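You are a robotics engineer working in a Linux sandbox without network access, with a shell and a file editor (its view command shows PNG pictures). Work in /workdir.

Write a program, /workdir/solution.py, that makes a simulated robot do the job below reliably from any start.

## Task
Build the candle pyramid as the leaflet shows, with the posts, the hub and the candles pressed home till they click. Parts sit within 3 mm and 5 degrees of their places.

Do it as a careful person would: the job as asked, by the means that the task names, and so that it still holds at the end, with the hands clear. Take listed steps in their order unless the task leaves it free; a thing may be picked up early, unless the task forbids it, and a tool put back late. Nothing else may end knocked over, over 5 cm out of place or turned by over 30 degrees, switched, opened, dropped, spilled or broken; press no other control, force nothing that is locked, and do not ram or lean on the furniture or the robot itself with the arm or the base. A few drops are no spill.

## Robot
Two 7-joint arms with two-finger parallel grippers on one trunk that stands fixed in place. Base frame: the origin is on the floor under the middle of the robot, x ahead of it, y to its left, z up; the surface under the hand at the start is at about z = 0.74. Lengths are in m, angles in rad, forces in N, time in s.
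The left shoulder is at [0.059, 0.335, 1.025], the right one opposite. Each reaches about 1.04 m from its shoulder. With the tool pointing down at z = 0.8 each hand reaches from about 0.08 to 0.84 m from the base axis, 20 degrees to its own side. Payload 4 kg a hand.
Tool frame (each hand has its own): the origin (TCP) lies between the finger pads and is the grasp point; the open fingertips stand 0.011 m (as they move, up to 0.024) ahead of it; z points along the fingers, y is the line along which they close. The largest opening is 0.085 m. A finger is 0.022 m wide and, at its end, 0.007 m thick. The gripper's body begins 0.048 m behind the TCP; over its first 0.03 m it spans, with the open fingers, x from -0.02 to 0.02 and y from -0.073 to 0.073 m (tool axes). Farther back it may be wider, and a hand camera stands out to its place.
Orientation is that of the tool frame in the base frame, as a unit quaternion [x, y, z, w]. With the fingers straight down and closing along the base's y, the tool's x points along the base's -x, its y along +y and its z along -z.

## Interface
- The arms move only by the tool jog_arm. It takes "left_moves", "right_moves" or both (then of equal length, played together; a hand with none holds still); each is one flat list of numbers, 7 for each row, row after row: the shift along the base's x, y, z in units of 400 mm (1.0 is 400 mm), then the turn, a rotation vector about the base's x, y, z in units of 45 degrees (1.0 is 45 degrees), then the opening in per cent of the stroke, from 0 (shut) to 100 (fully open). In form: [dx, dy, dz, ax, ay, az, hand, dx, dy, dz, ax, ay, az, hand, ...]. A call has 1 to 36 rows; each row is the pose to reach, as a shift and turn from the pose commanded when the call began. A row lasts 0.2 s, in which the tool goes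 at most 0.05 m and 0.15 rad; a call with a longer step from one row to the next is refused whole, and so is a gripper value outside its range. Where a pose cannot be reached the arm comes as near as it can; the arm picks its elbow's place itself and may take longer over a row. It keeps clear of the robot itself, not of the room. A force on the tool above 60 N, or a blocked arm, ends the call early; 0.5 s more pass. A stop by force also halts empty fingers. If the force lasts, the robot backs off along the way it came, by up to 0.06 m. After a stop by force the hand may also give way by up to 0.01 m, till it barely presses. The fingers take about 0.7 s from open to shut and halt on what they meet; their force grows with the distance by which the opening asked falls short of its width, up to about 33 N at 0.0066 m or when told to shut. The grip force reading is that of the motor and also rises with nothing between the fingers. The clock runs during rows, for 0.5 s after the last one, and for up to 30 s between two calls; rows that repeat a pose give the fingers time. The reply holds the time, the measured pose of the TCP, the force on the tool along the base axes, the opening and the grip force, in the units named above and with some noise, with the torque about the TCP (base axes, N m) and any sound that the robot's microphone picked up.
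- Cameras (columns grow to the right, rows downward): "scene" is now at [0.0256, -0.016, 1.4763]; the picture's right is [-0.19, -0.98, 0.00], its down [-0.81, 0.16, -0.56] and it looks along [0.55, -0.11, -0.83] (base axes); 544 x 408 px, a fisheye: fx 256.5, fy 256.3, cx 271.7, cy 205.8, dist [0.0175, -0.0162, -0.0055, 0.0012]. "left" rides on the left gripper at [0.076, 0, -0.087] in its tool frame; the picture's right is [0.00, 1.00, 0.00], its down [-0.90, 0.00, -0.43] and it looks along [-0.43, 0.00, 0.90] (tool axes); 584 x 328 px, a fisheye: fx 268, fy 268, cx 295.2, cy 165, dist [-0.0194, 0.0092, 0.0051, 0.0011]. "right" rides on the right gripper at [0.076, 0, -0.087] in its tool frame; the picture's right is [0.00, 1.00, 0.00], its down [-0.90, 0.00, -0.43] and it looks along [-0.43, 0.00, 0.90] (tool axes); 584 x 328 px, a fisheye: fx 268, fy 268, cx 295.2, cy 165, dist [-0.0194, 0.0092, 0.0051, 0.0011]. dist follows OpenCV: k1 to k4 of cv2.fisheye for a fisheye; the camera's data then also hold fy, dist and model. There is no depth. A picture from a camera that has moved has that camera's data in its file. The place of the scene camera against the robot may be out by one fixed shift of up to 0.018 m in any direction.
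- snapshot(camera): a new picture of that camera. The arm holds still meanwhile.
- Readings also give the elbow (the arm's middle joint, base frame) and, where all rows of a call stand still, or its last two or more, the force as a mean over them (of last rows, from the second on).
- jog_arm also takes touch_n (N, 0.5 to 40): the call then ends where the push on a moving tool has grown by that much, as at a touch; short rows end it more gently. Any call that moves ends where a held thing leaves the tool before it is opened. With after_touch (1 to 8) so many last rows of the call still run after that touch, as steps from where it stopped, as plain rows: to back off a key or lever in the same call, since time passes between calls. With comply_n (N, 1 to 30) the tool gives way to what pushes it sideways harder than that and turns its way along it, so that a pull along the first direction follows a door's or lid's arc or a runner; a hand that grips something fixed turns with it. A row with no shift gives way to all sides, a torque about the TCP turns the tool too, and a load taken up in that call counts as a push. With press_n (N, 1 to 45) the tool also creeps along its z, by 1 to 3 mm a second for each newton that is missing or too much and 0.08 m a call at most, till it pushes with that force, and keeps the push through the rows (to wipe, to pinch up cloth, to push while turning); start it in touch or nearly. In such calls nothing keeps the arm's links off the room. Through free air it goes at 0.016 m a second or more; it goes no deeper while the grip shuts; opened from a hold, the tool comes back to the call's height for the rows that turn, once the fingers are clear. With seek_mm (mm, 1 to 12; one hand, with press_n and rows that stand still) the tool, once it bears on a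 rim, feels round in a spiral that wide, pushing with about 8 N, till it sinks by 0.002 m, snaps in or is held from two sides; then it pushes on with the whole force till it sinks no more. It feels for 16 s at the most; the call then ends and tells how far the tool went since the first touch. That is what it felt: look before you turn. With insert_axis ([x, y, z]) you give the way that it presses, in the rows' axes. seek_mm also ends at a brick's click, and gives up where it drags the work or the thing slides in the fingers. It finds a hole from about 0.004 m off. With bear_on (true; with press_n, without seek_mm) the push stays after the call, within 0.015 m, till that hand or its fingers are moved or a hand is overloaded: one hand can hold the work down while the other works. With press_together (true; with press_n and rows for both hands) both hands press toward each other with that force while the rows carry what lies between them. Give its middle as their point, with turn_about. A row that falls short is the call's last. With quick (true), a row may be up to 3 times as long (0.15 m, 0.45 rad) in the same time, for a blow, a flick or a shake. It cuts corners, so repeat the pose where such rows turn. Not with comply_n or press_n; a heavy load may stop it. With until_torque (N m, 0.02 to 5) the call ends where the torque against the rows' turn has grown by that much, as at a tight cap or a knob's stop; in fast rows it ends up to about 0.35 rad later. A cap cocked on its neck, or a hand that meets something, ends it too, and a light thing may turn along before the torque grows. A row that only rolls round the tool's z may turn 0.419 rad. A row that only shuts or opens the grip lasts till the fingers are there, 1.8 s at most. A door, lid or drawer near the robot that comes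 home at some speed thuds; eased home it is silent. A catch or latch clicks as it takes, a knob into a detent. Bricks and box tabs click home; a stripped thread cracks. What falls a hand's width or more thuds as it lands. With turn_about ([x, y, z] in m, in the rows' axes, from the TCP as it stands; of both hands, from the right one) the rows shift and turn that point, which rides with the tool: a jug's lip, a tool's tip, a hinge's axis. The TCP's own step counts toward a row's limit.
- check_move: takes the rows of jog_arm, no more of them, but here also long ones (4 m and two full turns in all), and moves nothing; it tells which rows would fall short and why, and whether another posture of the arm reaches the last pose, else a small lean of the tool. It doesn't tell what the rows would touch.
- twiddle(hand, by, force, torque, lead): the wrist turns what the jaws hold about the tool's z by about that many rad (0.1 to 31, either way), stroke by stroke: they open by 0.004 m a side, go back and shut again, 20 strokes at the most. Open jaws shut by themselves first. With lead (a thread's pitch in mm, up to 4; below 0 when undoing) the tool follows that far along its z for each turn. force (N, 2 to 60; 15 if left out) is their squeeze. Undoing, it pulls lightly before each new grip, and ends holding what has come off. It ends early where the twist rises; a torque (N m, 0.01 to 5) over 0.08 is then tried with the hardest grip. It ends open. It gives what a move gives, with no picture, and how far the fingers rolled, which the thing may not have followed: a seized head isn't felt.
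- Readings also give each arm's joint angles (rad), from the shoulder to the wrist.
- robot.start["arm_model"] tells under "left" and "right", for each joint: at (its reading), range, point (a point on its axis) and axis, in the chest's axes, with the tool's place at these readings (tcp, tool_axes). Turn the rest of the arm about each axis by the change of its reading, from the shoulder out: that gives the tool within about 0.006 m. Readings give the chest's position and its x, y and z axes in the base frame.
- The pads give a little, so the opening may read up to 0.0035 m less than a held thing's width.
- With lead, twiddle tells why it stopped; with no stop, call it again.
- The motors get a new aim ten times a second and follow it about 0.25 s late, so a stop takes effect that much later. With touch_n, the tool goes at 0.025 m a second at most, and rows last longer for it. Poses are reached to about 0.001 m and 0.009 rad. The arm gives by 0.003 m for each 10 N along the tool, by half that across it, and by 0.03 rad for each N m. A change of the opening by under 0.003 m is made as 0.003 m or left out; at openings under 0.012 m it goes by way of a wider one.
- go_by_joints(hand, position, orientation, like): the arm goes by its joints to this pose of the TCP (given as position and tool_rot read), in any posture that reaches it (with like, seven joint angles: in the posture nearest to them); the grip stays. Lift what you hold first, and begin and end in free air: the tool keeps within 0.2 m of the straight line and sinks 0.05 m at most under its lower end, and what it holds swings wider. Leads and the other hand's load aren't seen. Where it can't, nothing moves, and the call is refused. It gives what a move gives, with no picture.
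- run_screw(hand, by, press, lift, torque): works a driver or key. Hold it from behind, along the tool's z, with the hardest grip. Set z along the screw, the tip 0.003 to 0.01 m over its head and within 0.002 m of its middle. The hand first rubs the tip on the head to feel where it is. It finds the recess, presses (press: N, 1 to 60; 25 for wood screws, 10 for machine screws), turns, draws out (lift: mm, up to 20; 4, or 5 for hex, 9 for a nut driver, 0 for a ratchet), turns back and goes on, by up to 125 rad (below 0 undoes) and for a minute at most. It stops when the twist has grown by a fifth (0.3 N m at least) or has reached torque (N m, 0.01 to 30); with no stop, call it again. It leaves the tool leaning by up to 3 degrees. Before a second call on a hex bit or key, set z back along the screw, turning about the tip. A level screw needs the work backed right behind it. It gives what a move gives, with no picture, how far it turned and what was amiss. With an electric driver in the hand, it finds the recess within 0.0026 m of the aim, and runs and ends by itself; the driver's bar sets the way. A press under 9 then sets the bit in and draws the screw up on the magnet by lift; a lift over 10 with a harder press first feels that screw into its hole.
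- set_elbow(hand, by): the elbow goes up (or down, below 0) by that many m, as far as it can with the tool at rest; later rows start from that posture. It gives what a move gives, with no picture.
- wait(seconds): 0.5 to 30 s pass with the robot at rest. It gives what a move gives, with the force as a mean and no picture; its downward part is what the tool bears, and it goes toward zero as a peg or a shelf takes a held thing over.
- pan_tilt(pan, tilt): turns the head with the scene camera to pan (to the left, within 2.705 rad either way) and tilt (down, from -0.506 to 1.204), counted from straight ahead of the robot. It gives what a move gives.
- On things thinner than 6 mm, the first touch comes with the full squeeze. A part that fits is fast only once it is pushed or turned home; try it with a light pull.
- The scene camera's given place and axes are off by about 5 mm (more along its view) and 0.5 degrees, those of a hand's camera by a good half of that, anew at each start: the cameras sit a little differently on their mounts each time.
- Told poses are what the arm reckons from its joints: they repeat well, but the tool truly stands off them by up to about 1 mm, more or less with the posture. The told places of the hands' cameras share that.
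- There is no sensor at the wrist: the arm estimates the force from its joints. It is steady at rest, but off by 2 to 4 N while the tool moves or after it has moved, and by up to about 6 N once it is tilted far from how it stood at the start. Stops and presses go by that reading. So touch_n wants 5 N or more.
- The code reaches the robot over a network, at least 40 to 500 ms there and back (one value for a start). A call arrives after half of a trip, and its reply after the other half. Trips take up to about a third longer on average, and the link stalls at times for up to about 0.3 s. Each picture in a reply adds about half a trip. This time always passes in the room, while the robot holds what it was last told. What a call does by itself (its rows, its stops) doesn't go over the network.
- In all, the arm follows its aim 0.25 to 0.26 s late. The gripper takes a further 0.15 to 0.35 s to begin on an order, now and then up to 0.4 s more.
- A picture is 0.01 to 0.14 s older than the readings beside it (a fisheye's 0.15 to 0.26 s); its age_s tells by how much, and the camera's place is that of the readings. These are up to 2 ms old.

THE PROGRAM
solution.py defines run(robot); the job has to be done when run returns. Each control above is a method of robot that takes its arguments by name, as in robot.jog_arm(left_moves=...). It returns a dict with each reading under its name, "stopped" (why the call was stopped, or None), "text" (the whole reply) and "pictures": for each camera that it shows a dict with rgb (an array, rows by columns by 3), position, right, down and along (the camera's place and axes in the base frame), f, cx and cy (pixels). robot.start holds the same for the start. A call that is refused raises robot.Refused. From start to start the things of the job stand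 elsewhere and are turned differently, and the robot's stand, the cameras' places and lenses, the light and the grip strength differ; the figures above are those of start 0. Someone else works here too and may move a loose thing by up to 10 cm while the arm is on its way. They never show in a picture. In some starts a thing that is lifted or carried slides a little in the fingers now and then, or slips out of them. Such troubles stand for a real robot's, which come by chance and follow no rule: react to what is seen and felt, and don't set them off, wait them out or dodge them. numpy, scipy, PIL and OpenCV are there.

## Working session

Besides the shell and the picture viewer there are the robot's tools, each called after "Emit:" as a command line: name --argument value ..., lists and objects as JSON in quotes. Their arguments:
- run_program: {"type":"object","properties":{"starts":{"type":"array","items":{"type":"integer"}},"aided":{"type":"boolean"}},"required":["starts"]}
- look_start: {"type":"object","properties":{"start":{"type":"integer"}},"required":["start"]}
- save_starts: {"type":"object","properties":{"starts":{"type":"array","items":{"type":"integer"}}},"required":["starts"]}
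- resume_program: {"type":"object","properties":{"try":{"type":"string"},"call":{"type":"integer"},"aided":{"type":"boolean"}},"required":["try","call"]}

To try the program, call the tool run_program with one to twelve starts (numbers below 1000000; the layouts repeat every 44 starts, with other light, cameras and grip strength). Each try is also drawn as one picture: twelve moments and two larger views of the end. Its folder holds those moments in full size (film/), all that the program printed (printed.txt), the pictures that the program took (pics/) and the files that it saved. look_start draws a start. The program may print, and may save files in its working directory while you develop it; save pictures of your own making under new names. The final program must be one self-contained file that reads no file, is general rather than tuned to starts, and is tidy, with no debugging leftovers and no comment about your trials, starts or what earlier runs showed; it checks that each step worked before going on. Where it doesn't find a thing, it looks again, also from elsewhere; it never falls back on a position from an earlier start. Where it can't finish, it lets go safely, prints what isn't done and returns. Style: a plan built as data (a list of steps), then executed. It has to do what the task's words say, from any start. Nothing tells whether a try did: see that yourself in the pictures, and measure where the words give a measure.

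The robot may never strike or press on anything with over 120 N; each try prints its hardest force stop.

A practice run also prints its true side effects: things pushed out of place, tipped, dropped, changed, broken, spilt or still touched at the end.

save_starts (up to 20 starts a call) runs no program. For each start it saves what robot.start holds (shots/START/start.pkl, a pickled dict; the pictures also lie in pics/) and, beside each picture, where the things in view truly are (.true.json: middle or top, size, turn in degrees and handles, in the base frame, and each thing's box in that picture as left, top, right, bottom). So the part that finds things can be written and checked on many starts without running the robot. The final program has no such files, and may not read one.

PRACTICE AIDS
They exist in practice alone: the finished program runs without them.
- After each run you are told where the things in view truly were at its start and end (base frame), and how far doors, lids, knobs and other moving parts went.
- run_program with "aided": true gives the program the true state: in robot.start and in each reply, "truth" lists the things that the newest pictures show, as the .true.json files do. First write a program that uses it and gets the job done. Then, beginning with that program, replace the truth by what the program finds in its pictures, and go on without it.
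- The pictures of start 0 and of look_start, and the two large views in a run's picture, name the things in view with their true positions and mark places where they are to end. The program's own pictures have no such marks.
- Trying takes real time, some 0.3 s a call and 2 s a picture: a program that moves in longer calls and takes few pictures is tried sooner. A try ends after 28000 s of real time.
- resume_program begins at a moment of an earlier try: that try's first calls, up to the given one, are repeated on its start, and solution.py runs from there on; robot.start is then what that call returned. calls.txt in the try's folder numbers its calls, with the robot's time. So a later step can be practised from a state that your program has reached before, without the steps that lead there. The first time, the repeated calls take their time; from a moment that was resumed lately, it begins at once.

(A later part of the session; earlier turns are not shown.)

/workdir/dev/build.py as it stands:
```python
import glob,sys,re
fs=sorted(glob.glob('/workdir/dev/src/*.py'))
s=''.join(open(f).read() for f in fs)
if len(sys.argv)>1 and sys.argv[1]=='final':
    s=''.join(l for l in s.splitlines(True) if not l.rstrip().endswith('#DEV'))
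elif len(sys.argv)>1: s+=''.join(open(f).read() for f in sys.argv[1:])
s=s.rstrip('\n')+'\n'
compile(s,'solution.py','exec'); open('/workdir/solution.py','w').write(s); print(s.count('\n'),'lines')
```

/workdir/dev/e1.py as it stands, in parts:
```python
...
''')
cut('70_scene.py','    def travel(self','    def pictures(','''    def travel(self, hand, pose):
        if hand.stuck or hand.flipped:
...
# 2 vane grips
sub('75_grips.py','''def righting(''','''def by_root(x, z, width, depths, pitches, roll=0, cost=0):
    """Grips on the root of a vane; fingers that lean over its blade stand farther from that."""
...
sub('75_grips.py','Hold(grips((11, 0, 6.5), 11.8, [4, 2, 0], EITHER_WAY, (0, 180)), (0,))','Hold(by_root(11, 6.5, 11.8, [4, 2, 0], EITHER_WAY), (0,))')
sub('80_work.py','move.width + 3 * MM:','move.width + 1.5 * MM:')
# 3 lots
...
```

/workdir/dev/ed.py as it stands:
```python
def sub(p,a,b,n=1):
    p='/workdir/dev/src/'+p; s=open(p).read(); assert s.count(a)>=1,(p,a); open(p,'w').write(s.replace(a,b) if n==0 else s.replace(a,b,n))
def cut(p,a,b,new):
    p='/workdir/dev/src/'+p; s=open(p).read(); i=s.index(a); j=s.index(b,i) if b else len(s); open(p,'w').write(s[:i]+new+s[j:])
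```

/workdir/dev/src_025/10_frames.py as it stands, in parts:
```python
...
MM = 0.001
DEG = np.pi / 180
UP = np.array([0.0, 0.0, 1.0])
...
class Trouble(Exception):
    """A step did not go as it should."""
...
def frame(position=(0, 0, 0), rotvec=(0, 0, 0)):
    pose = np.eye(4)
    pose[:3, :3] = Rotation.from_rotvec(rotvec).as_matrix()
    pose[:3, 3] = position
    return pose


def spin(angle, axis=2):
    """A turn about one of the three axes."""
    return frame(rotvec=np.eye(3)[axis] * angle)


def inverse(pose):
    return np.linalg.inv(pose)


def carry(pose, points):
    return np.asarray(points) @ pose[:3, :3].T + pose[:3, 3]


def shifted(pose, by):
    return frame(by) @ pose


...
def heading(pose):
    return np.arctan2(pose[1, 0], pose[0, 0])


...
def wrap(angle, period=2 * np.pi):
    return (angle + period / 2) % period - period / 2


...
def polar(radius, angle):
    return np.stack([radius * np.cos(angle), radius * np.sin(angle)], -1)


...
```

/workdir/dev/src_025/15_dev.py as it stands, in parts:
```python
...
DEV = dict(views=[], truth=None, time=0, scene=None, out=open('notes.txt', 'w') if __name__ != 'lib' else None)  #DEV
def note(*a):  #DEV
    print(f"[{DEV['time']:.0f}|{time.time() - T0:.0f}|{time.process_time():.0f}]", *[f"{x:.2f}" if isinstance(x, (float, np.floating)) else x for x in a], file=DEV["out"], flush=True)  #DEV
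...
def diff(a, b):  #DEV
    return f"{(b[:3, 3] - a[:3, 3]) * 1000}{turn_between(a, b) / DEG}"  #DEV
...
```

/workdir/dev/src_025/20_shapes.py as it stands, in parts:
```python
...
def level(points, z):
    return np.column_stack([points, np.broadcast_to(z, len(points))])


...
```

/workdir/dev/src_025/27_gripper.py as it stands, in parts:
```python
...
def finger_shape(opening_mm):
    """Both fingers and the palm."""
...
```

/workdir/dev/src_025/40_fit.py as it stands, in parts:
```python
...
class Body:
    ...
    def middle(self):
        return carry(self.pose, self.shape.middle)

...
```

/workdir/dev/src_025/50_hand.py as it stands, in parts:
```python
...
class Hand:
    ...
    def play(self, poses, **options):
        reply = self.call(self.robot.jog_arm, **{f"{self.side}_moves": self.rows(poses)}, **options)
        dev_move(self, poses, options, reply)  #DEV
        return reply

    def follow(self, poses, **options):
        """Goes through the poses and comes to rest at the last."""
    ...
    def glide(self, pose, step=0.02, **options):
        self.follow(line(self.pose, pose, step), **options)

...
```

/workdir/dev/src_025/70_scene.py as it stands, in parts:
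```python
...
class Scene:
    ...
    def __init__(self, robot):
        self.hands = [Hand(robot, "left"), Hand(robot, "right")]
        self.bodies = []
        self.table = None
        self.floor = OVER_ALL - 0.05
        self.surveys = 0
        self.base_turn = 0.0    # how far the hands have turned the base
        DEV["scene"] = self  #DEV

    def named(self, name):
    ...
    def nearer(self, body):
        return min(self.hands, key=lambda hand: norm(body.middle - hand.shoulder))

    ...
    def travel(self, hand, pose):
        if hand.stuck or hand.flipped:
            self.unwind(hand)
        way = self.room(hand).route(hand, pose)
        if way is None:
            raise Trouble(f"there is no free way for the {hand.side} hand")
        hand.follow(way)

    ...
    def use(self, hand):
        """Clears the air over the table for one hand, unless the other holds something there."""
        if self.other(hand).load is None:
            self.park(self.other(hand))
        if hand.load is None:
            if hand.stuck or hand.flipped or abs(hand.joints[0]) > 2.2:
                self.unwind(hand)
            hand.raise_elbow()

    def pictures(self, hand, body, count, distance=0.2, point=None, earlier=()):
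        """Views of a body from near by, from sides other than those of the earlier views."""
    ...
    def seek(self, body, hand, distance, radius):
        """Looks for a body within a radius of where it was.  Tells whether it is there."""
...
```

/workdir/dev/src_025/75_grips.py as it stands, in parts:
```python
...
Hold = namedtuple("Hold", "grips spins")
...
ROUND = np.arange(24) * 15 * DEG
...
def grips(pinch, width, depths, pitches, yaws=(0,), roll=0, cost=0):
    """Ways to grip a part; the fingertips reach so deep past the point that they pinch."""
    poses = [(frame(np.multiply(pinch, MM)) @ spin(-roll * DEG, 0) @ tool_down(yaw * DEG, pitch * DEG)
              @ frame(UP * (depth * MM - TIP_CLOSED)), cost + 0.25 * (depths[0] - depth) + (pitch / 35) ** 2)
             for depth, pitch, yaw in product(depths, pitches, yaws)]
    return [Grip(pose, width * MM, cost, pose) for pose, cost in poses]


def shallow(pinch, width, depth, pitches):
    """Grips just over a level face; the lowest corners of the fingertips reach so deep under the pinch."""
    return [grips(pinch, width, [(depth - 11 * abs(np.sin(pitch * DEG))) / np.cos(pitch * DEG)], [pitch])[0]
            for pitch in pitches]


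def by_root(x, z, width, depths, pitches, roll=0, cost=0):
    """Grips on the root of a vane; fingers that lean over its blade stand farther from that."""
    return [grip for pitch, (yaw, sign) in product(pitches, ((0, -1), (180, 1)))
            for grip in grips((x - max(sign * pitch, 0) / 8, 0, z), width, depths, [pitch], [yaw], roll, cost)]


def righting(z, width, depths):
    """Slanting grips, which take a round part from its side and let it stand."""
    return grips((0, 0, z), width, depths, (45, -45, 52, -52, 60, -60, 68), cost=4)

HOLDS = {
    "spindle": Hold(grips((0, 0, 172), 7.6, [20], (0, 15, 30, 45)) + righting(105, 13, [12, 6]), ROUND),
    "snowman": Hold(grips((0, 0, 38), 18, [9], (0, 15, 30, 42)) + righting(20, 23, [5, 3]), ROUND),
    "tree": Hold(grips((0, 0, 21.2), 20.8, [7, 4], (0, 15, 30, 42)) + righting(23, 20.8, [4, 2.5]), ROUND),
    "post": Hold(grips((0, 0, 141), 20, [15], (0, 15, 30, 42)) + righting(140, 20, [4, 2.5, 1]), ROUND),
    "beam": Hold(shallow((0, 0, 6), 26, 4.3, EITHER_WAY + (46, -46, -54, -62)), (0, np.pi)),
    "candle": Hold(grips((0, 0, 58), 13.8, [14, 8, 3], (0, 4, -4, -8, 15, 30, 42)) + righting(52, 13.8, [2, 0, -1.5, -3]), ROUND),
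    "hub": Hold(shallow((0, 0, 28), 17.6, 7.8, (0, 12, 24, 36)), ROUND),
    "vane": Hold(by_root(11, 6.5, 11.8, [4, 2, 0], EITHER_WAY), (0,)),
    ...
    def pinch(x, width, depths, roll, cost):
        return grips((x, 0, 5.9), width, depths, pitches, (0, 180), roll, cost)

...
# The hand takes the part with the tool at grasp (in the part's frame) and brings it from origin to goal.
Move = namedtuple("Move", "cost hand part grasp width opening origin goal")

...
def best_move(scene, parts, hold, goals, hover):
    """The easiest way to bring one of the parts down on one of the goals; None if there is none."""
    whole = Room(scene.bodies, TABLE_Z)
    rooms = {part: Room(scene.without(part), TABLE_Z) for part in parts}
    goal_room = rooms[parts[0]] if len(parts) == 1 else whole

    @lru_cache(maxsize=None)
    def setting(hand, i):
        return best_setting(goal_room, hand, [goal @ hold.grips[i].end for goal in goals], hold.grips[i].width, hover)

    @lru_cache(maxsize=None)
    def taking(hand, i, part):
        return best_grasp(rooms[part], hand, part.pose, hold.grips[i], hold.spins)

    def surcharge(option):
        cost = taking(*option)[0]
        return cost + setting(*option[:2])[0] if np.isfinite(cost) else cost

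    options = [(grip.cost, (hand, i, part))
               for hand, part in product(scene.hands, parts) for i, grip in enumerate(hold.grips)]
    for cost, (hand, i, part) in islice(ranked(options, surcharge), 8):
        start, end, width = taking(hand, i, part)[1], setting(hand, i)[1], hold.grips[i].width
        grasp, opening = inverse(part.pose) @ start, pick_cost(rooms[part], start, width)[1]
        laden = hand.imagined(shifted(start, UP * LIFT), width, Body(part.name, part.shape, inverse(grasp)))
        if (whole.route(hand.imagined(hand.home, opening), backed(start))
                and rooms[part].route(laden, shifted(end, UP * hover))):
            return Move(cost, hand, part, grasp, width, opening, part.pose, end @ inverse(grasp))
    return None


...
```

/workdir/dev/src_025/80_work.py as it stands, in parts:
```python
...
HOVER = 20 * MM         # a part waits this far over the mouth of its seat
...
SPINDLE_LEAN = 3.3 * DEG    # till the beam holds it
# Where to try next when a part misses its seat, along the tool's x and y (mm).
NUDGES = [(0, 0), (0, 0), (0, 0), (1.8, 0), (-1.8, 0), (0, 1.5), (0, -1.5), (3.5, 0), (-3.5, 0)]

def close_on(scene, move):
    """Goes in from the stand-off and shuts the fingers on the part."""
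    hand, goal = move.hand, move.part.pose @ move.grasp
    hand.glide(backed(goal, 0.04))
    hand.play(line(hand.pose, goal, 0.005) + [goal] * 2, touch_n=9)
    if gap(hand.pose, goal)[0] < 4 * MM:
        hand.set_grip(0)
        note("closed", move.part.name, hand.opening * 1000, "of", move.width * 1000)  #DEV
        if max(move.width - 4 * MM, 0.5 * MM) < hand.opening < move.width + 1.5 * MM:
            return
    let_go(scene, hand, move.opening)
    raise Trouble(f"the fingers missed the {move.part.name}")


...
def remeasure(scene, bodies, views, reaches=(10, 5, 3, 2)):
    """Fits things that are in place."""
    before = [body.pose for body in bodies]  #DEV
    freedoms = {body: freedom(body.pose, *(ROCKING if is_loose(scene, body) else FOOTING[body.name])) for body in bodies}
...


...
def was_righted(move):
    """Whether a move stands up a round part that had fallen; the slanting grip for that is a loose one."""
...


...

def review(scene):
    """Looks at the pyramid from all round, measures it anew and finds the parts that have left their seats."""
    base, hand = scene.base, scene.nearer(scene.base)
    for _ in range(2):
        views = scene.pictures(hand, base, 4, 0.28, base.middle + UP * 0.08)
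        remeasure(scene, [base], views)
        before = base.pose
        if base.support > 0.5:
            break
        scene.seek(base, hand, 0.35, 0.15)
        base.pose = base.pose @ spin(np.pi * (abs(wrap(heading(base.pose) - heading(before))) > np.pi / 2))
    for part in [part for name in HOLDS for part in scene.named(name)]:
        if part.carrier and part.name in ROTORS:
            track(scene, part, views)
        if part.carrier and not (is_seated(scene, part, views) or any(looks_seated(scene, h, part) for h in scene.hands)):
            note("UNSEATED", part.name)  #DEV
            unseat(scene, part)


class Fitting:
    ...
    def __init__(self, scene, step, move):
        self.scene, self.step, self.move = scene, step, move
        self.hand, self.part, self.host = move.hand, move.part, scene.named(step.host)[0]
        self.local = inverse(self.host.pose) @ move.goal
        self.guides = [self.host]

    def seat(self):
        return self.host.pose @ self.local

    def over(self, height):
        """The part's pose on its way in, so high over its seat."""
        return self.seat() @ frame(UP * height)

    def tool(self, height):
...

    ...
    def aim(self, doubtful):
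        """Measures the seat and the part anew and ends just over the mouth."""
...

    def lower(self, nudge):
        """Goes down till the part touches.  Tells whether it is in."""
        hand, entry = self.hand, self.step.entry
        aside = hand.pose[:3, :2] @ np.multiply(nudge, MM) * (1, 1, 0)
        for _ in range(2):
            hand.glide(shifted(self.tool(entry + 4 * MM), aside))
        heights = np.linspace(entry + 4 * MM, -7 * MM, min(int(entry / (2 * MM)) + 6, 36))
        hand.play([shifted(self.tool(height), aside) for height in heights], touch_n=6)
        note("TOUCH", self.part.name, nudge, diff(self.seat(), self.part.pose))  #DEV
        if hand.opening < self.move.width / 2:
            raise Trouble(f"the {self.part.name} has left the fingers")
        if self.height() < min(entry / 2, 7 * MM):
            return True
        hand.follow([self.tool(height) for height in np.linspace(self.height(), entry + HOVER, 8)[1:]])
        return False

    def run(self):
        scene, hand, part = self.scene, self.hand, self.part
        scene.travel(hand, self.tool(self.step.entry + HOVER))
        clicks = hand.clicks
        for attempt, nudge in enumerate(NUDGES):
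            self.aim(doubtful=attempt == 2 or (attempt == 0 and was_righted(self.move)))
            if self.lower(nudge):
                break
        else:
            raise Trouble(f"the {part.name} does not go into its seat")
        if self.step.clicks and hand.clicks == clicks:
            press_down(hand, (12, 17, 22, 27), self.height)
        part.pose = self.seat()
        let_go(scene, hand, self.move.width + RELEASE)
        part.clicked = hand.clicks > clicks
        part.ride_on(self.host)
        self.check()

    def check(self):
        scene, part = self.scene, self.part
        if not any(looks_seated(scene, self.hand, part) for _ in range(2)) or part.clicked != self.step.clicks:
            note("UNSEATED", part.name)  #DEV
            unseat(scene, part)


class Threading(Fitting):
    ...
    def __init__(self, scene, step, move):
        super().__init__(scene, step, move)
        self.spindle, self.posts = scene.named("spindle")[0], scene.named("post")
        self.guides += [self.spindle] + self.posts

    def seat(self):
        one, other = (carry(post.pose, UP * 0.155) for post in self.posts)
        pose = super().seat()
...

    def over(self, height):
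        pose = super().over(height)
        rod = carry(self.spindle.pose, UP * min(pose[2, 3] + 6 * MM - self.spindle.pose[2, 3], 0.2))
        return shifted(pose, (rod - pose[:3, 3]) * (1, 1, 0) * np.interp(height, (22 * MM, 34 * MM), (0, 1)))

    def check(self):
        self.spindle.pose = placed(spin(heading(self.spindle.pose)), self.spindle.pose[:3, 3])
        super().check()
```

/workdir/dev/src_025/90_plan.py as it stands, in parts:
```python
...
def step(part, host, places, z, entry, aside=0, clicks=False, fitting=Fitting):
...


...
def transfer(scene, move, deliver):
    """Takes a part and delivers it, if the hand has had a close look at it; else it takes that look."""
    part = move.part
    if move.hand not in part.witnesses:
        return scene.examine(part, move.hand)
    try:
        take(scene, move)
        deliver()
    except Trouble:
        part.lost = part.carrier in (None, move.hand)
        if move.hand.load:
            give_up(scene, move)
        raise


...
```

```bash
cd /workdir/dev; cat > e2.py <<'E'
from ed import *
sub('70_scene.py','if hand.stuck or hand.flipped or abs(hand.joints[0]) > 2.2:','if hand.stuck or hand.flipped or hand.joints[1] < 0 or abs(hand.joints[0]) > 2.2:')
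# hub grip
cut('75_grips.py','def shallow(','def by_root','''def shallow(pinch, width, depth, pitches):
    """Grips just over a level face; the lowest corners of the fingertips reach so deep under the pinch."""
    return [grips(pinch, width, [(depth - 11 * abs(np.sin(pitch * DEG))) / np.cos(pitch * DEG)], [pitch])[0]
            for pitch in pitches]


def by_knob(pitch):
    """A grip on the ball of the hub; slanting fingers take it with their lower corners, to reach past its middle."""
    aside = 11 - min((7.5 - 5.5 * np.cos(pitch * DEG)) / np.sin(max(pitch, 1) * DEG), 11)
    grip = grips((0, 0, 27), 17.6, [5.5 if pitch else 7], [pitch])[0]
    pose = grip.pose @ frame((aside * MM, 0, 0))
    return grip._replace(pose=pose, end=pose)


''')
sub('75_grips.py','Hold(shallow((0, 0, 28), 17.6, 7.8, (0, 12, 24, 36)), ROUND)','Hold([by_knob(pitch) for pitch in (0, 12, 24, 36)], ROUND)')
# grips that let down
sub('75_grips.py','Move = namedtuple("Move", "cost hand part grasp width opening origin goal")','Move = namedtuple("Move", "cost hand part grasp width opening origin goal grip", defaults=[None])')
sub('75_grips.py','''    options = [(grip.cost, (hand, i, part))
''','''    options = [(grip.cost + scene.letdowns[hand, id(grip)], (hand, i, part))
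''')
sub('75_grips.py','part.pose, end @ inverse(grasp))','part.pose, end @ inverse(grasp), hold.grips[i])')
sub('70_scene.py','''        self.base_turn = 0.0    # how far the hands have turned the base
''','''        self.base_turn = 0.0        # how far the hands have turned the base
        self.letdowns = Counter()   # how often a hand had a mishap with a grip
''')
sub('90_plan.py','''        part.lost = part.carrier in (None, move.hand)
''','''        part.lost = part.carrier in (None, move.hand)
        scene.letdowns[move.hand, id(move.grip)] += 1
''')
# review
cut('80_work.py','def review(scene)','    for part in [part for name in HOLDS','''def view_pyramid(scene):
    """Views of the pyramid from all round; it is sought if it has been moved."""
    base = scene.base
    for radius in (0.15, 0.3, None):
        hand, before = scene.nearer(base), heading(base.pose)
        views = scene.pictures(hand, base, 4, 0.28, base.middle + UP * 0.08)
        remeasure(scene, [base], views)
        if base.support > (0.5 if radius == 0.15 else 0.3):
            return views
        if radius:
            scene.seek(base, hand, 0.35, radius)
            base.pose = base.pose @ spin(np.pi * (abs(wrap(heading(base.pose) - before)) > np.pi / 2))
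    raise Trouble("the base is not to be seen")


def review(scene):
    """Measures the pyramid anew and finds the parts that have left their seats."""
    views = view_pyramid(scene)
''')
# fitting
cut('80_work.py','# Where to try next','def close_on','''ROD_SHOULDER = 39 * MM      # where the beam, so far over its seat, comes to the thick part of the spindle's rod


def spiral(count, radius):
    """Level offsets that cover a disc evenly, from its middle outward."""
    numbers = np.arange(1, count + 1)
    return list(level(polar(radius * np.sqrt(numbers / count), 2.4 * numbers), 0))


''')
sub('80_work.py','''        self.guides = [self.host]
''','''        self.guides = [self.host]
        self.nudge = np.zeros(3)    # how far beside the seat the part is tried
''')
sub('80_work.py','''        return self.seat() @ frame(UP * height)
''','''        return shifted(self.seat() @ frame(UP * height), self.nudge)
''')
cut('80_work.py','    def lower(self, nudge)','        if self.step.clicks and hand.clicks == clicks','''    def way(self, start, end, step):
        """Tool poses from one height over the seat to another."""
        return [self.tool(height) for height in np.linspace(start, end, min(int(abs(end - start) / step) + 1, 36))]

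    def lower(self, height):
        """Goes down from a height till the part touches."""
        hand = self.hand
        for _ in range(2):
            hand.glide(self.tool(height))
        hand.play(self.way(height, -7 * MM, 2 * MM), touch_n=6)
        note("TOUCH", self.part.name, tuple((self.nudge[:2] * 1000).round(1).tolist()), diff(self.seat(), self.part.pose))  #DEV
        if hand.opening < self.move.width / 2:
            raise Trouble(f"the {self.part.name} has left the fingers")

    def insert(self):
        """Tries the seat, and then places around it, till the part goes in."""
        entry = self.step.entry
        for attempt, self.nudge in enumerate([np.zeros(3)] * 3 + spiral(4, 1.5 * MM) + spiral(8, 3.5 * MM)[1:]):
            self.aim(doubtful=attempt == 2 or (attempt == 0 and was_righted(self.move)))
            self.lower(entry + 4 * MM)
            if self.height() < min(max(entry / 2, entry - 6 * MM), 10 * MM):
                return
            self.hand.follow(self.way(self.height() + 2 * MM, entry + HOVER, 4 * MM))
        raise Trouble(f"the {self.part.name} does not go into its seat")

    def run(self):
        scene, hand, part = self.scene, self.hand, self.part
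        scene.travel(hand, self.tool(self.step.entry + HOVER))
        clicks = hand.clicks
        self.insert()
''')
sub('80_work.py','''        self.guides += [self.spindle] + self.posts
''','''        self.guides += [self.spindle] + self.posts
        self.beside = np.zeros(3)   # how far beside the rod the beam is tried
''')
cut('80_work.py','        pose = super().over(height)','    def check(self):\n        self.spindle','''        pose = super().over(height)
        rod = carry(self.spindle.pose, UP * min(pose[2, 3] + 6 * MM - self.spindle.pose[2, 3], 0.2))
        aside = (rod - self.seat()[:3, 3]) * (1, 1, 0) + self.beside
        return shifted(pose, aside * np.interp(height, (22 * MM, 34 * MM), (0, 1)))

    def lower(self, height):
        """Where the beam catches on the shoulder of the rod, it is lifted a little and tried close by."""
        for self.beside in [np.zeros(3)] + spiral(14, 2.3 * MM)[1:] + [np.zeros(3)]:
            super().lower(height)
            height = self.height() + 4 * MM
            if abs(self.height() - ROD_SHOULDER) > 4.5 * MM:
                break
            self.hand.glide(self.tool(height))

''')
E
python3 e2.py; sed -n '/^class Threading/,$p' src/80_work.py; grep -n "def level" -A4 src/20_shapes.py; python3 - <<'E'
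from lib import *
for g in HOLDS['hub'].grips:
    f=carry(g.pose,finger_shape(18).corners); print(carry(inverse(g.pose),(0,0,.027))*1000,f[:,2].min()*1000,g.cost)
E
```

```text
class Threading(Fitting):
    """The beam goes over the tip of the leaning spindle, draws it upright, and then goes onto the posts."""

    def __init__(self, scene, step, move):
        super().__init__(scene, step, move)
        self.spindle, self.posts = scene.named("spindle")[0], scene.named("post")
        self.guides += [self.spindle] + self.posts
        self.beside = np.zeros(3)   # how far beside the rod the beam is tried

    def seat(self):
        one, other = (carry(post.pose, UP * 0.155) for post in self.posts)
        pose = super().seat()
        along = np.arctan2(other[1] - one[1], other[0] - one[0])
        return placed(spin(wrap(along - heading(pose), np.pi)) @ pose, (*(one + other)[:2] / 2, pose[2, 3]))

    def over(self, height):
        pose = super().over(height)
        rod = carry(self.spindle.pose, UP * min(pose[2, 3] + 6 * MM - self.spindle.pose[2, 3], 0.2))
        aside = (rod - self.seat()[:3, 3]) * (1, 1, 0) + self.beside
        return shifted(pose, aside * np.interp(height, (22 * MM, 34 * MM), (0, 1)))

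    def lower(self, height):
        """Where the beam catches on the shoulder of the rod, it is lifted a little and tried close by."""
        for self.beside in [np.zeros(3)] + spiral(14, 2.3 * MM)[1:] + [np.zeros(3)]:
            super().lower(height)
            height = self.height() + 4 * MM
            if abs(self.height() - ROD_SHOULDER) > 4.5 * MM:
                break
            self.hand.glide(self.tool(height))

    def check(self):
        self.spindle.pose = placed(spin(heading(self.spindle.pose)), self.spindle.pose[:3, 3])
        super().check()


21:def level(points, z):
22-    return np.column_stack([points, np.broadcast_to(z, len(points))])
23-
24-
25-class Shape:
[-0.  0. 17.] 19.997258837841837 0.0
[-0.8  0.  18.5] 19.16363793274921 0.11755102040816327
[-4.91  0.   18.5 ] 15.500289642025537 0.4702040816326531
[-5.81  0.   18.5 ] 12.667319864670883 1.0579591836734692
```

```bash
cd /workdir/dev; cat > e3.py <<'E'
from ed import *
cut('75_grips.py','def by_knob','def by_root','''def by_knob(pitch):
    """A grip on the ball of the hub; slanting fingers take it with their lower corners, to reach past its middle."""
    aside = np.interp(pitch, (0, 12, 24, 36), (0, 1.8, 5.4, 6.1))
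    grip = grips((0, 0, 27), 17.6, [5.5 if pitch else 7], [pitch])[0]
    pose = grip.pose @ frame((-aside * MM, 0, 0))
    return grip._replace(pose=pose, end=pose)


''')
sub('80_work.py','''        for attempt, self.nudge in enumerate([np.zeros(3)] * 3 + spiral(4, 1.5 * MM) + spiral(8, 3.5 * MM)[1:]):
''','''        for attempt, nudge in enumerate([NO_OFFSET] * 3 + spiral(4, 1.5 * MM) + spiral(8, 3.5 * MM)[1:]):
            self.nudge = nudge
''')
sub('80_work.py','''        for self.beside in [np.zeros(3)] + spiral(14, 2.3 * MM)[1:] + [np.zeros(3)]:
''','''        for beside in [NO_OFFSET] + spiral(14, 2.3 * MM)[1:] + [NO_OFFSET]:
            self.beside = beside
''')
sub('80_work.py','self.beside = np.zeros(3)   #','self.beside = NO_OFFSET     #')
sub('80_work.py','self.nudge = np.zeros(3)    #','self.nudge = NO_OFFSET      #')
sub('80_work.py','''

def spiral(''','''NO_OFFSET = np.zeros(3)


def spiral(''')
E
python3 e3.py;  python3 - <<'E'
from lib import *
for g in HOLDS['hub'].grips:
    f=carry(g.pose,finger_shape(18).corners); print(carry(inverse(g.pose),(0,0,.027))*1000,f[:,2].min()*1000,g.cost)
print(np.array(spiral(4, 1.5 ) + spiral(8, 3.5)[1:])[:,:2].round(1).tolist())
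E
sed -n 1,22p src/80_work.py; OMP_NUM_THREADS=1 python3 sim.py 1
```

```text
[-0.  0. 17.] 19.997258837841837 0.0
[ 1.8  0.  18.5] 19.704719379252463 0.11755102040816327
[ 5.4  0.  18.5] 19.69527060550297 0.4702040816326531
[ 6.1  0.  18.5] 19.66804114793438 1.0579591836734692
[[-0.6, 0.5], [0.1, -1.1], [0.8, 1.0], [-1.5, -0.3], [0.2, -1.7], [1.3, 1.7], [-2.4, -0.4], [2.3, -1.5], [-0.8, 2.9], [-1.5, -2.9], [3.3, 1.2]]
# ---------------------------------------------------------------- handling

HOVER = 20 * MM         # a part waits this far over the mouth of its seat
# How far a thing that is in place may be off: sideways, in height (both mm), in tilt and in heading (degrees).
FOOTING = {"base": (1.5, 0.2, 0.05, 1), "spindle": (0.5, 0.5, 0.15, 5), "hub": (1.5, 1, 0.7, 8),
           "post": (0.5, 0.3, 0.5, 0.1)}
ROCKING = (0.5, 0.5, 1.5, 5)
# The parts that turn, and the angle after which they look the same.
ROTORS = {"spindle": 120 * DEG, "hub": 60 * DEG}
BEAM_PLAY = 3.5 * DEG       # the base lags so far behind a hand that turns it by the beam
SPINDLE_LEAN = 3.3 * DEG    # till the beam holds it
ROD_SHOULDER = 39 * MM      # where the beam, so far over its seat, comes to the thick part of the spindle's rod
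NO_OFFSET = np.zeros(3)


def spiral(count, radius):
    """Level offsets that cover a disc evenly, from its middle outward."""
    numbers = np.arange(1, count + 1)
    return list(level(polar(radius * np.sqrt(numbers / count), 2.4 * numbers), 0))


def close_on(scene, move):
1 sp3l sp3l tr3l tr3l tr3l tr3l sn3r sn3r po1l po1l po1l po1l be2l be2l ca2l ca2l ca2l ca2l ca3l ca3l ca4l ca4l hu2l hu2l va2l va2l va2r va2r va3r va3r va3r va4r va4r va- DETOUR6 va- TURN1(val90) va4l | t=1425 calls=489 pics=175 cpu=128
```

```bash
cd /workdir/dev; python3 build.py; rm -rf src_026; cp -r src src_026
```

```text
2356 lines
```

Emit:
run_program --starts '[27,15,32,22,23,24,26,28]' --aided true

```text
start 27: the program ran to its end; ended at 7238 s after 2479 calls; force stops 0; side effects: pyr vane a on the floor; picture: runs/026_start27/film.png
truly, at the start (base frame, m): pyramid base middle [0.734, -0.007, 0.759], turned -103.0 degrees; stage spindle middle [0.784, 0.232, 0.845], turned -78.0 degrees; snowman middle [0.523, -0.112, 0.771], turned -141.0 degrees; fir tree middle [0.53, 0.393, 0.77], turned -28.0 degrees; fir tree middle [0.514, 0.134, 0.77], turned -156.0 degrees; cross beam middle [0.559, 0.012, 0.746], turned -72.0 degrees; wooden vane middle [0.485, -0.239, 0.747], turned -100.0 degrees; wooden vane middle [0.63, -0.423, 0.747], turned -77.0 degrees; wooden vane middle [0.606, -0.265, 0.747], turned -106.0 degrees; wooden vane middle [0.717, -0.175, 0.764], turned 5.0 degrees; wooden vane middle [0.722, -0.234, 0.764], turned 5.0 degrees; wooden vane middle [0.784, -0.355, 0.747], turned 82.0 degrees; turned post middle [0.751, 0.384, 0.827], turned -78.0 degrees; turned post middle [0.763, 0.33, 0.827], turned -78.0 degrees; vane hub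 middle [0.637, 0.179, 0.758], turned -85.0 degrees; red candle middle [0.639, 0.406, 0.781], turned -81.0 degrees
truly, at the end (base frame, m): pyramid base middle [0.734, -0.005, 0.759], turned -104.0 degrees; stage spindle middle [0.733, -0.004, 0.849], turned 148.0 degrees; snowman middle [0.702, -0.003, 0.805], turned -68.0 degrees; fir tree middle [0.749, -0.033, 0.804], turned -150.0 degrees; fir tree middle [0.751, 0.022, 0.804], turned 114.0 degrees; cross beam middle [0.734, -0.005, 0.905], turned -104.0 degrees; wooden vane middle [0.49, -0.214, 0.007], turned 150.0 degrees; wooden vane middle [0.695, -0.062, 0.957], turned -123.0 degrees; wooden vane middle [0.701, 0.058, 0.956], turned 117.0 degrees; wooden vane middle [0.802, -0.007, 0.957], turned -3.0 degrees; wooden vane middle [0.77, 0.055, 0.956], turned 57.0 degrees; wooden vane middle [0.663, 0.0, 0.956], turned 177.0 degrees; turned post middle [0.751, 0.06, 0.834], turned -91.0 degrees; turned post middle [0.717, -0.071, 0.834], turned 5.0 degrees; vane hub middle [0.733, -0.004, 0.956], turned -63.0 degrees; red candle middle [0.684, 0.055, 0.803], turned 19.0 degrees
Stopped: it does not get on
Not in place: vane

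start 15: the program ran to its end; ended at 2441 s after 955 calls; force stops 0; side effects: none; picture: runs/026_start15/film.png
truly, at the start (base frame, m): pyramid base middle [0.7, 0.02, 0.759], turned -5.0 degrees; stage spindle middle [0.948, 0.249, 0.841], turned -53.0 degrees; snowman middle [0.539, -0.105, 0.771], turned 103.0 degrees; fir tree middle [0.508, 0.407, 0.77], turned 32.0 degrees; fir tree middle [0.526, 0.335, 0.77], turned -21.0 degrees; cross beam middle [0.501, 0.095, 0.746], turned -92.0 degrees; wooden vane middle [0.587, -0.323, 0.752], turned 111.0 degrees; wooden vane middle [0.476, -0.256, 0.747], turned -96.0 degrees; wooden vane middle [0.544, -0.449, 0.747], turned -113.0 degrees; wooden vane middle [0.791, -0.14, 0.747], turned -26.0 degrees; wooden vane middle [0.809, -0.322, 0.747], turned -104.0 degrees; wooden vane middle [0.69, -0.326, 0.76], turned 27.0 degrees; turned post middle [0.718, 0.404, 0.827], turned -85.0 degrees; turned post middle [0.722, 0.349, 0.827], turned -85.0 degrees; vane hub middle [0.606, 0.182, 0.758], turned 0.0 degrees; red candle middle [0.584, 0.4, 0.781], turned -91.0 degrees
truly, at the end (base frame, m): pyramid base middle [0.701, 0.02, 0.759], turned -5.0 degrees; stage spindle middle [0.701, 0.02, 0.849], turned 22.0 degrees; snowman middle [0.72, 0.045, 0.805], turned 34.0 degrees; fir tree middle [0.671, 0.024, 0.804], turned 71.0 degrees; fir tree middle [0.712, -0.008, 0.804], turned 120.0 degrees; cross beam middle [0.7, 0.019, 0.905], turned 175.0 degrees; wooden vane middle [0.743, -0.035, 0.956], turned -52.0 degrees; wooden vane middle [0.632, 0.011, 0.956], turned -172.0 degrees; wooden vane middle [0.77, 0.03, 0.956], turned 8.0 degrees; wooden vane middle [0.658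, 0.075, 0.956], turned 128.0 degrees; wooden vane middle [0.675, -0.044, 0.956], turned -112.0 degrees; wooden vane middle [0.727, 0.085, 0.956], turned 68.0 degrees; turned post middle [0.633, 0.026, 0.834], turned -15.0 degrees; turned post middle [0.768, 0.014, 0.834], turned 136.0 degrees; vane hub middle [0.701, 0.02, 0.956], turned -172.0 degrees; red candle middle [0.66, 0.087, 0.803], turned -76.0 degrees
Mishap: the fingers missed the vane

start 32: the program ran to its end; ended at 3504 s after 1275 calls; force stops 0; side effects: none; picture: runs/026_start32/film.png
truly, at the start (base frame, m): pyramid base middle [0.677, -0.159, 0.759], turned -100.0 degrees; stage spindle middle [0.731, 0.053, 0.845], turned -95.0 degrees; snowman middle [0.469, -0.023, 0.771], turned 176.0 degrees; fir tree middle [0.503, 0.136, 0.77], turned 125.0 degrees; fir tree middle [0.468, 0.041, 0.77], turned -4.0 degrees; cross beam middle [0.502, -0.172, 0.746], turned -75.0 degrees; wooden vane middle [0.52, -0.321, 0.764], turned -4.0 degrees; wooden vane middle [0.516, -0.38, 0.764], turned -4.0 degrees; wooden vane middle [0.496, -0.533, 0.747], turned -159.0 degrees; wooden vane middle [0.706, -0.316, 0.747], turned 165.0 degrees; wooden vane middle [0.766, -0.56, 0.747], turned -12.0 degrees; wooden vane middle [0.839, -0.411, 0.747], turned -7.0 degrees; turned post middle [0.745, 0.207, 0.827], turned -95.0 degrees; turned post middle [0.74, 0.153, 0.827], turned -95.0 degrees; vane hub middle [0.566, 0.027, 0.758], turned 160.0 degrees; red candle middle [0.577, 0.27, 0.781], turned -83.0 degrees
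truly, at the end (base frame, m): pyramid base middle [0.669, -0.16, 0.759], turned -110.0 degrees; stage spindle middle [0.675, -0.162, 0.851], turned -83.0 degrees; snowman middle [0.691, -0.186, 0.805], turned -26.0 degrees; fir tree middle [0.642, -0.164, 0.808], turned 53.0 degrees; fir tree middle [0.685, -0.132, 0.805], turned -27.0 degrees; cross beam middle [0.68, -0.163, 0.898], turned 80.0 degrees; wooden vane middle [0.52, -0.321, 0.764], turned -4.0 degrees; wooden vane middle [0.516, -0.38, 0.764], turned -4.0 degrees; wooden vane middle [0.496, -0.533, 0.747], turned -159.0 degrees; wooden vane middle [0.706, -0.316, 0.747], turned 165.0 degrees; wooden vane middle [0.766, -0.56, 0.747], turned -12.0 degrees; wooden vane middle [0.839, -0.411, 0.747], turned -7.0 degrees; turned post middle [0.692, -0.097, 0.834], turned -114.0 degrees; turned post middle [0.645, -0.224, 0.834], turned -41.0 degrees; vane hub middle [0.566, 0.027, 0.758], turned 160.0 degrees; red candle middle [0.625, -0.095, 0.803], turned -5.0 degrees
Mishap: the beam is not where it was
Mishap: the beam does not go into its seat
Mishap: the post is not where it was
Mishap: the fingers missed the post
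Mishap: no beam is to be seen
Mishap: no beam is to be seen
Mishap: no beam is to be seen
Mishap: no beam is to be seen
Mishap: no beam is to be seen
Mishap: no beam is to be seen
Stopped: no beam is to be seen
Not in place: beam, candle, candle, candle, candle, hub, vane, vane, vane, vane, vane, vane

start 22: the program ran to its end; ended at 1650 s after 679 calls; force stops 0; side effects: none; picture: runs/026_start22/film.png
truly, at the start (base frame, m): pyramid base middle [0.569, 0.02, 0.759], turned -94.0 degrees; stage spindle middle [0.643, 0.256, 0.845], turned -99.0 degrees; snowman middle [0.359, 0.083, 0.771], turned 179.0 degrees; fir tree middle [0.513, 0.425, 0.77], turned -93.0 degrees; fir tree middle [0.343, -0.034, 0.77], turned -13.0 degrees; cross beam middle [0.415, 0.02, 0.746], turned -97.0 degrees; wooden vane middle [0.438, -0.168, 0.764], turned -6.0 degrees; wooden vane middle [0.432, -0.228, 0.764], turned -6.0 degrees; wooden vane middle [0.334, -0.149, 0.747], turned -94.0 degrees; wooden vane middle [0.623, -0.178, 0.747], turned 97.0 degrees; wooden vane middle [0.663, -0.349, 0.747], turned 180.0 degrees; wooden vane middle [0.438, -0.399, 0.747], turned 145.0 degrees; turned post middle [0.668, 0.409, 0.827], turned -99.0 degrees; turned post middle [0.659, 0.355, 0.827], turned -99.0 degrees; vane hub middle [0.386, 0.195, 0.758], turned -90.0 degrees; red candle middle [0.507, 0.36, 0.781], turned -107.0 degrees
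truly, at the end (base frame, m): pyramid base middle [0.57, 0.02, 0.759], turned -94.0 degrees; stage spindle middle [0.569, 0.021, 0.849], turned 145.0 degrees; snowman middle [0.587, 0.046, 0.805], turned 115.0 degrees; fir tree middle [0.583, -0.007, 0.804], turned -172.0 degrees; fir tree middle [0.539, 0.023, 0.804], turned 177.0 degrees; cross beam middle [0.57, 0.021, 0.905], turned -94.0 degrees; wooden vane middle [0.609, 0.079, 0.956], turned 55.0 degrees; wooden vane middle [0.5, 0.028, 0.956], turned 175.0 degrees; wooden vane middle [0.529, -0.034, 0.957], turned -125.0 degrees; wooden vane middle [0.638, 0.016, 0.957], turned -5.0 degrees; wooden vane middle [0.54, 0.085, 0.956], turned 115.0 degrees; wooden vane middle [0.599, -0.04, 0.957], turned -65.0 degrees; turned post middle [0.564, -0.048, 0.834], turned -148.0 degrees; turned post middle [0.575, 0.088, 0.834], turned 137.0 degrees; vane hub middle [0.569, 0.023, 0.956], turned 55.0 degrees; red candle middle [0.51, 0.071, 0.803], turned 18.0 degrees

start 23: the program ran to its end; ended at 1647 s after 695 calls; force stops 0; side effects: none; picture: runs/026_start23/film.png
truly, at the start (base frame, m): pyramid base middle [0.49, 0.013, 0.759], turned -91.0 degrees; stage spindle middle [0.665, 0.273, 0.841], turned -63.0 degrees; snowman middle [0.344, 0.181, 0.771], turned -16.0 degrees; fir tree middle [0.297, -0.108, 0.77], turned -118.0 degrees; fir tree middle [0.362, 0.386, 0.77], turned 25.0 degrees; cross beam middle [0.319, 0.013, 0.746], turned -97.0 degrees; wooden vane middle [0.329, -0.357, 0.747], turned 165.0 degrees; wooden vane middle [0.392, -0.214, 0.747], turned -101.0 degrees; wooden vane middle [0.472, -0.419, 0.747], turned -26.0 degrees; wooden vane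 middle [0.625, -0.186, 0.747], turned -57.0 degrees; wooden vane middle [0.501, -0.223, 0.764], turned 4.0 degrees; wooden vane middle [0.574, -0.33, 0.747], turned -104.0 degrees; turned post middle [0.523, 0.382, 0.827], turned -91.0 degrees; turned post middle [0.522, 0.327, 0.827], turned -91.0 degrees; vane hub middle [0.326, 0.257, 0.758], turned 84.0 degrees; red candle middle [0.426, 0.361, 0.781], turned -92.0 degrees
truly, at the end (base frame, m): pyramid base middle [0.491, 0.013, 0.759], turned -91.0 degrees; stage spindle middle [0.489, 0.013, 0.849], turned -88.0 degrees; snowman middle [0.459, 0.012, 0.805], turned -136.0 degrees; fir tree middle [0.506, -0.013, 0.804], turned 138.0 degrees; fir tree middle [0.504, 0.04, 0.804], turned -19.0 degrees; cross beam middle [0.49, 0.012, 0.905], turned -91.0 degrees; wooden vane middle [0.474, -0.055, 0.956], turned -102.0 degrees; wooden vane middle [0.503, 0.081, 0.957], turned 78.0 degrees; wooden vane middle [0.437, 0.059, 0.956], turned 138.0 degrees; wooden vane middle [0.554, 0.034, 0.957], turned 18.0 degrees; wooden vane middle [0.54, -0.033, 0.957], turned -42.0 degrees; wooden vane middle [0.423, -0.009, 0.956], turned -162.0 degrees; turned post middle [0.492, 0.081, 0.834], turned 147.0 degrees; turned post middle [0.489, -0.055, 0.834], turned -138.0 degrees; vane hub middle [0.489, 0.013, 0.956], turned 78.0 degrees; red candle middle [0.427, -0.032, 0.803], turned 49.0 degrees

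start 24: the program ran to its end; ended at 2213 s after 932 calls; force stops 0; side effects: none; picture: runs/026_start24/film.png
truly, at the start (base frame, m): pyramid base middle [0.578, -0.099, 0.759], turned -26.0 degrees; stage spindle middle [0.622, 0.165, 0.845], turned -80.0 degrees; snowman middle [0.382, -0.055, 0.771], turned 30.0 degrees; fir tree middle [0.406, 0.179, 0.77], turned 28.0 degrees; fir tree middle [0.379, 0.25, 0.77], turned -98.0 degrees; cross beam middle [0.437, 0.114, 0.746], turned -5.0 degrees; wooden vane middle [0.372, -0.136, 0.747], turned 97.0 degrees; wooden vane middle [0.394, -0.321, 0.764], turned -1.0 degrees; wooden vane middle [0.393, -0.381, 0.764], turned -1.0 degrees; wooden vane middle [0.672, -0.374, 0.747], turned -133.0 degrees; wooden vane middle [0.535, -0.485, 0.747], turned -164.0 degrees; wooden vane middle [0.548, -0.369, 0.753], turned 92.0 degrees; turned post middle [0.594, 0.318, 0.827], turned -80.0 degrees; turned post middle [0.604, 0.264, 0.827], turned -80.0 degrees; vane hub middle [0.384, 0.351, 0.758], turned 165.0 degrees; red candle middle [0.488, 0.325, 0.781], turned -90.0 degrees
truly, at the end (base frame, m): pyramid base middle [0.579, -0.099, 0.759], turned -26.0 degrees; stage spindle middle [0.579, -0.1, 0.849], turned 98.0 degrees; snowman middle [0.568, -0.128, 0.805], turned -156.0 degrees; fir tree middle [0.56, -0.076, 0.804], turned 22.0 degrees; fir tree middle [0.609, -0.095, 0.804], turned -45.0 degrees; cross beam middle [0.578, -0.099, 0.905], turned -26.0 degrees; wooden vane middle [0.648, -0.107, 0.956], turned -6.0 degrees; wooden vane middle [0.62, -0.044, 0.957], turned 54.0 degrees; wooden vane middle [0.51, -0.092, 0.956], turned 174.0 degrees; wooden vane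 middle [0.607, -0.163, 0.956], turned -66.0 degrees; wooden vane middle [0.551, -0.036, 0.957], turned 114.0 degrees; wooden vane middle [0.538, -0.155, 0.956], turned -126.0 degrees; turned post middle [0.517, -0.07, 0.834], turned -46.0 degrees; turned post middle [0.64, -0.128, 0.834], turned -59.0 degrees; vane hub middle [0.579, -0.1, 0.956], turned 174.0 degrees; red candle middle [0.564, -0.022, 0.803], turned -124.0 degrees
Mishap: the right hand did not get there (stopped in row 12 (right hand): the held thing left the tool; the commanded pose is now the measured one)

start 26: the program ran to its end; ended at 2742 s after 962 calls; force stops 0; side effects: none; picture: runs/026_start26/film.png
truly, at the start (base frame, m): pyramid base middle [0.52, -0.087, 0.759], turned -7.0 degrees; stage spindle middle [0.528, 0.125, 0.845], turned -94.0 degrees; snowman middle [0.365, -0.168, 0.771], turned -105.0 degrees; fir tree middle [0.374, 0.233, 0.77], turned -46.0 degrees; fir tree middle [0.612, 0.187, 0.77], turned -36.0 degrees; cross beam middle [0.334, -0.022, 0.746], turned 88.0 degrees; wooden vane middle [0.373, -0.28, 0.764], turned 0.0 degrees; wooden vane middle [0.433, -0.521, 0.747], turned 155.0 degrees; wooden vane middle [0.373, -0.4, 0.764], turned 0.0 degrees; wooden vane middle [0.537, -0.26, 0.764], turned 8.0 degrees; wooden vane middle [0.546, -0.32, 0.764], turned 8.0 degrees; wooden vane middle [0.574, -0.452, 0.747], turned 36.0 degrees; turned post middle [0.537, 0.28, 0.827], turned -94.0 degrees; turned post middle [0.534, 0.225, 0.827], turned -94.0 degrees; vane hub middle [0.342, 0.119, 0.758], turned 2.0 degrees; red candle middle [0.44, 0.301, 0.781], turned -90.0 degrees
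truly, at the end (base frame, m): pyramid base middle [0.52, -0.087, 0.759], turned -7.0 degrees; stage spindle middle [0.525, -0.084, 0.849], turned -118.0 degrees; snowman middle [0.548, -0.069, 0.804], turned -104.0 degrees; fir tree middle [0.523, -0.116, 0.805], turned 62.0 degrees; fir tree middle [0.496, -0.071, 0.805], turned 87.0 degrees; cross beam middle [0.334, -0.022, 0.746], turned 88.0 degrees; wooden vane middle [0.373, -0.28, 0.764], turned 0.0 degrees; wooden vane middle [0.433, -0.521, 0.747], turned 155.0 degrees; wooden vane middle [0.373, -0.4, 0.764], turned 0.0 degrees; wooden vane middle [0.42, 0.08, 0.747], turned -149.0 degrees; wooden vane middle [0.546, -0.32, 0.764], turned 9.0 degrees; wooden vane middle [0.574, -0.452, 0.747], turned 36.0 degrees; turned post middle [0.453, -0.078, 0.834], turned -146.0 degrees; turned post middle [0.531, 0.224, 0.827], turned -74.0 degrees; vane hub middle [0.364, 0.166, 0.758], turned 2.0 degrees; red candle middle [0.44, 0.301, 0.781], turned -90.0 degrees
Mishap: the right hand cannot get a view of the post
Mishap: no hand gets at the post
Mishap: the right hand cannot get a view of the post
Mishap: the right hand cannot get a view of the post
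Mishap: the right hand cannot get a view of the post
Mishap: the right hand cannot get a view of the post
Mishap: the right hand cannot get a view of the post
Mishap: the right hand cannot get a view of the post
Stopped: the right hand cannot get a view of the post
Not in place: post, beam, candle, candle, candle, candle, hub, vane, vane, vane, vane, vane, vane

start 28: the program ran to its end; ended at 2110 s after 797 calls; force stops 0; side effects: none; picture: runs/026_start28/film.png
truly, at the start (base frame, m): pyramid base middle [0.596, -0.134, 0.759], turned -88.0 degrees; stage spindle middle [0.726, 0.206, 0.841], turned -31.0 degrees; snowman middle [0.326, -0.05, 0.771], turned -147.0 degrees; fir tree middle [0.377, 0.004, 0.77], turned 32.0 degrees; fir tree middle [0.336, 0.069, 0.77], turned 18.0 degrees; cross beam middle [0.394, -0.138, 0.746], turned -77.0 degrees; wooden vane middle [0.415, -0.265, 0.747], turned -19.0 degrees; wooden vane middle [0.423, -0.39, 0.764], turned 0.0 degrees; wooden vane middle [0.395, -0.545, 0.747], turned -27.0 degrees; wooden vane middle [0.606, -0.379, 0.747], turned 91.0 degrees; wooden vane middle [0.672, -0.314, 0.747], turned 79.0 degrees; wooden vane middle [0.711, -0.468, 0.747], turned -39.0 degrees; turned post middle [0.58, 0.25, 0.827], turned -85.0 degrees; turned post middle [0.585, 0.195, 0.827], turned -85.0 degrees; vane hub middle [0.372, 0.262, 0.758], turned -166.0 degrees; red candle middle [0.497, 0.242, 0.781], turned -103.0 degrees
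truly, at the end (base frame, m): pyramid base middle [0.597, -0.134, 0.759], turned -88.0 degrees; stage spindle middle [0.598, -0.133, 0.849], turned 69.0 degrees; snowman middle [0.593, -0.102, 0.805], turned 79.0 degrees; fir tree middle [0.626, -0.144, 0.804], turned -5.0 degrees; fir tree middle [0.573, -0.152, 0.804], turned 102.0 degrees; cross beam middle [0.597, -0.133, 0.905], turned 91.0 degrees; wooden vane middle [0.639, -0.075, 0.955], turned 55.0 degrees; wooden vane middle [0.53, -0.125, 0.957], turned 175.0 degrees; wooden vane middle [0.569, -0.069, 0.956], turned 115.0 degrees; wooden vane middle [0.628, -0.194, 0.957], turned -65.0 degrees; wooden vane middle [0.559, -0.188, 0.958], turned -125.0 degrees; wooden vane middle [0.668, -0.137, 0.956], turned -5.0 degrees; turned post middle [0.595, -0.066, 0.834], turned -61.0 degrees; turned post middle [0.598, -0.202, 0.834], turned 7.0 degrees; vane hub middle [0.599, -0.131, 0.956], turned 175.0 degrees; red candle middle [0.533, -0.089, 0.803], turned 27.0 degrees
```

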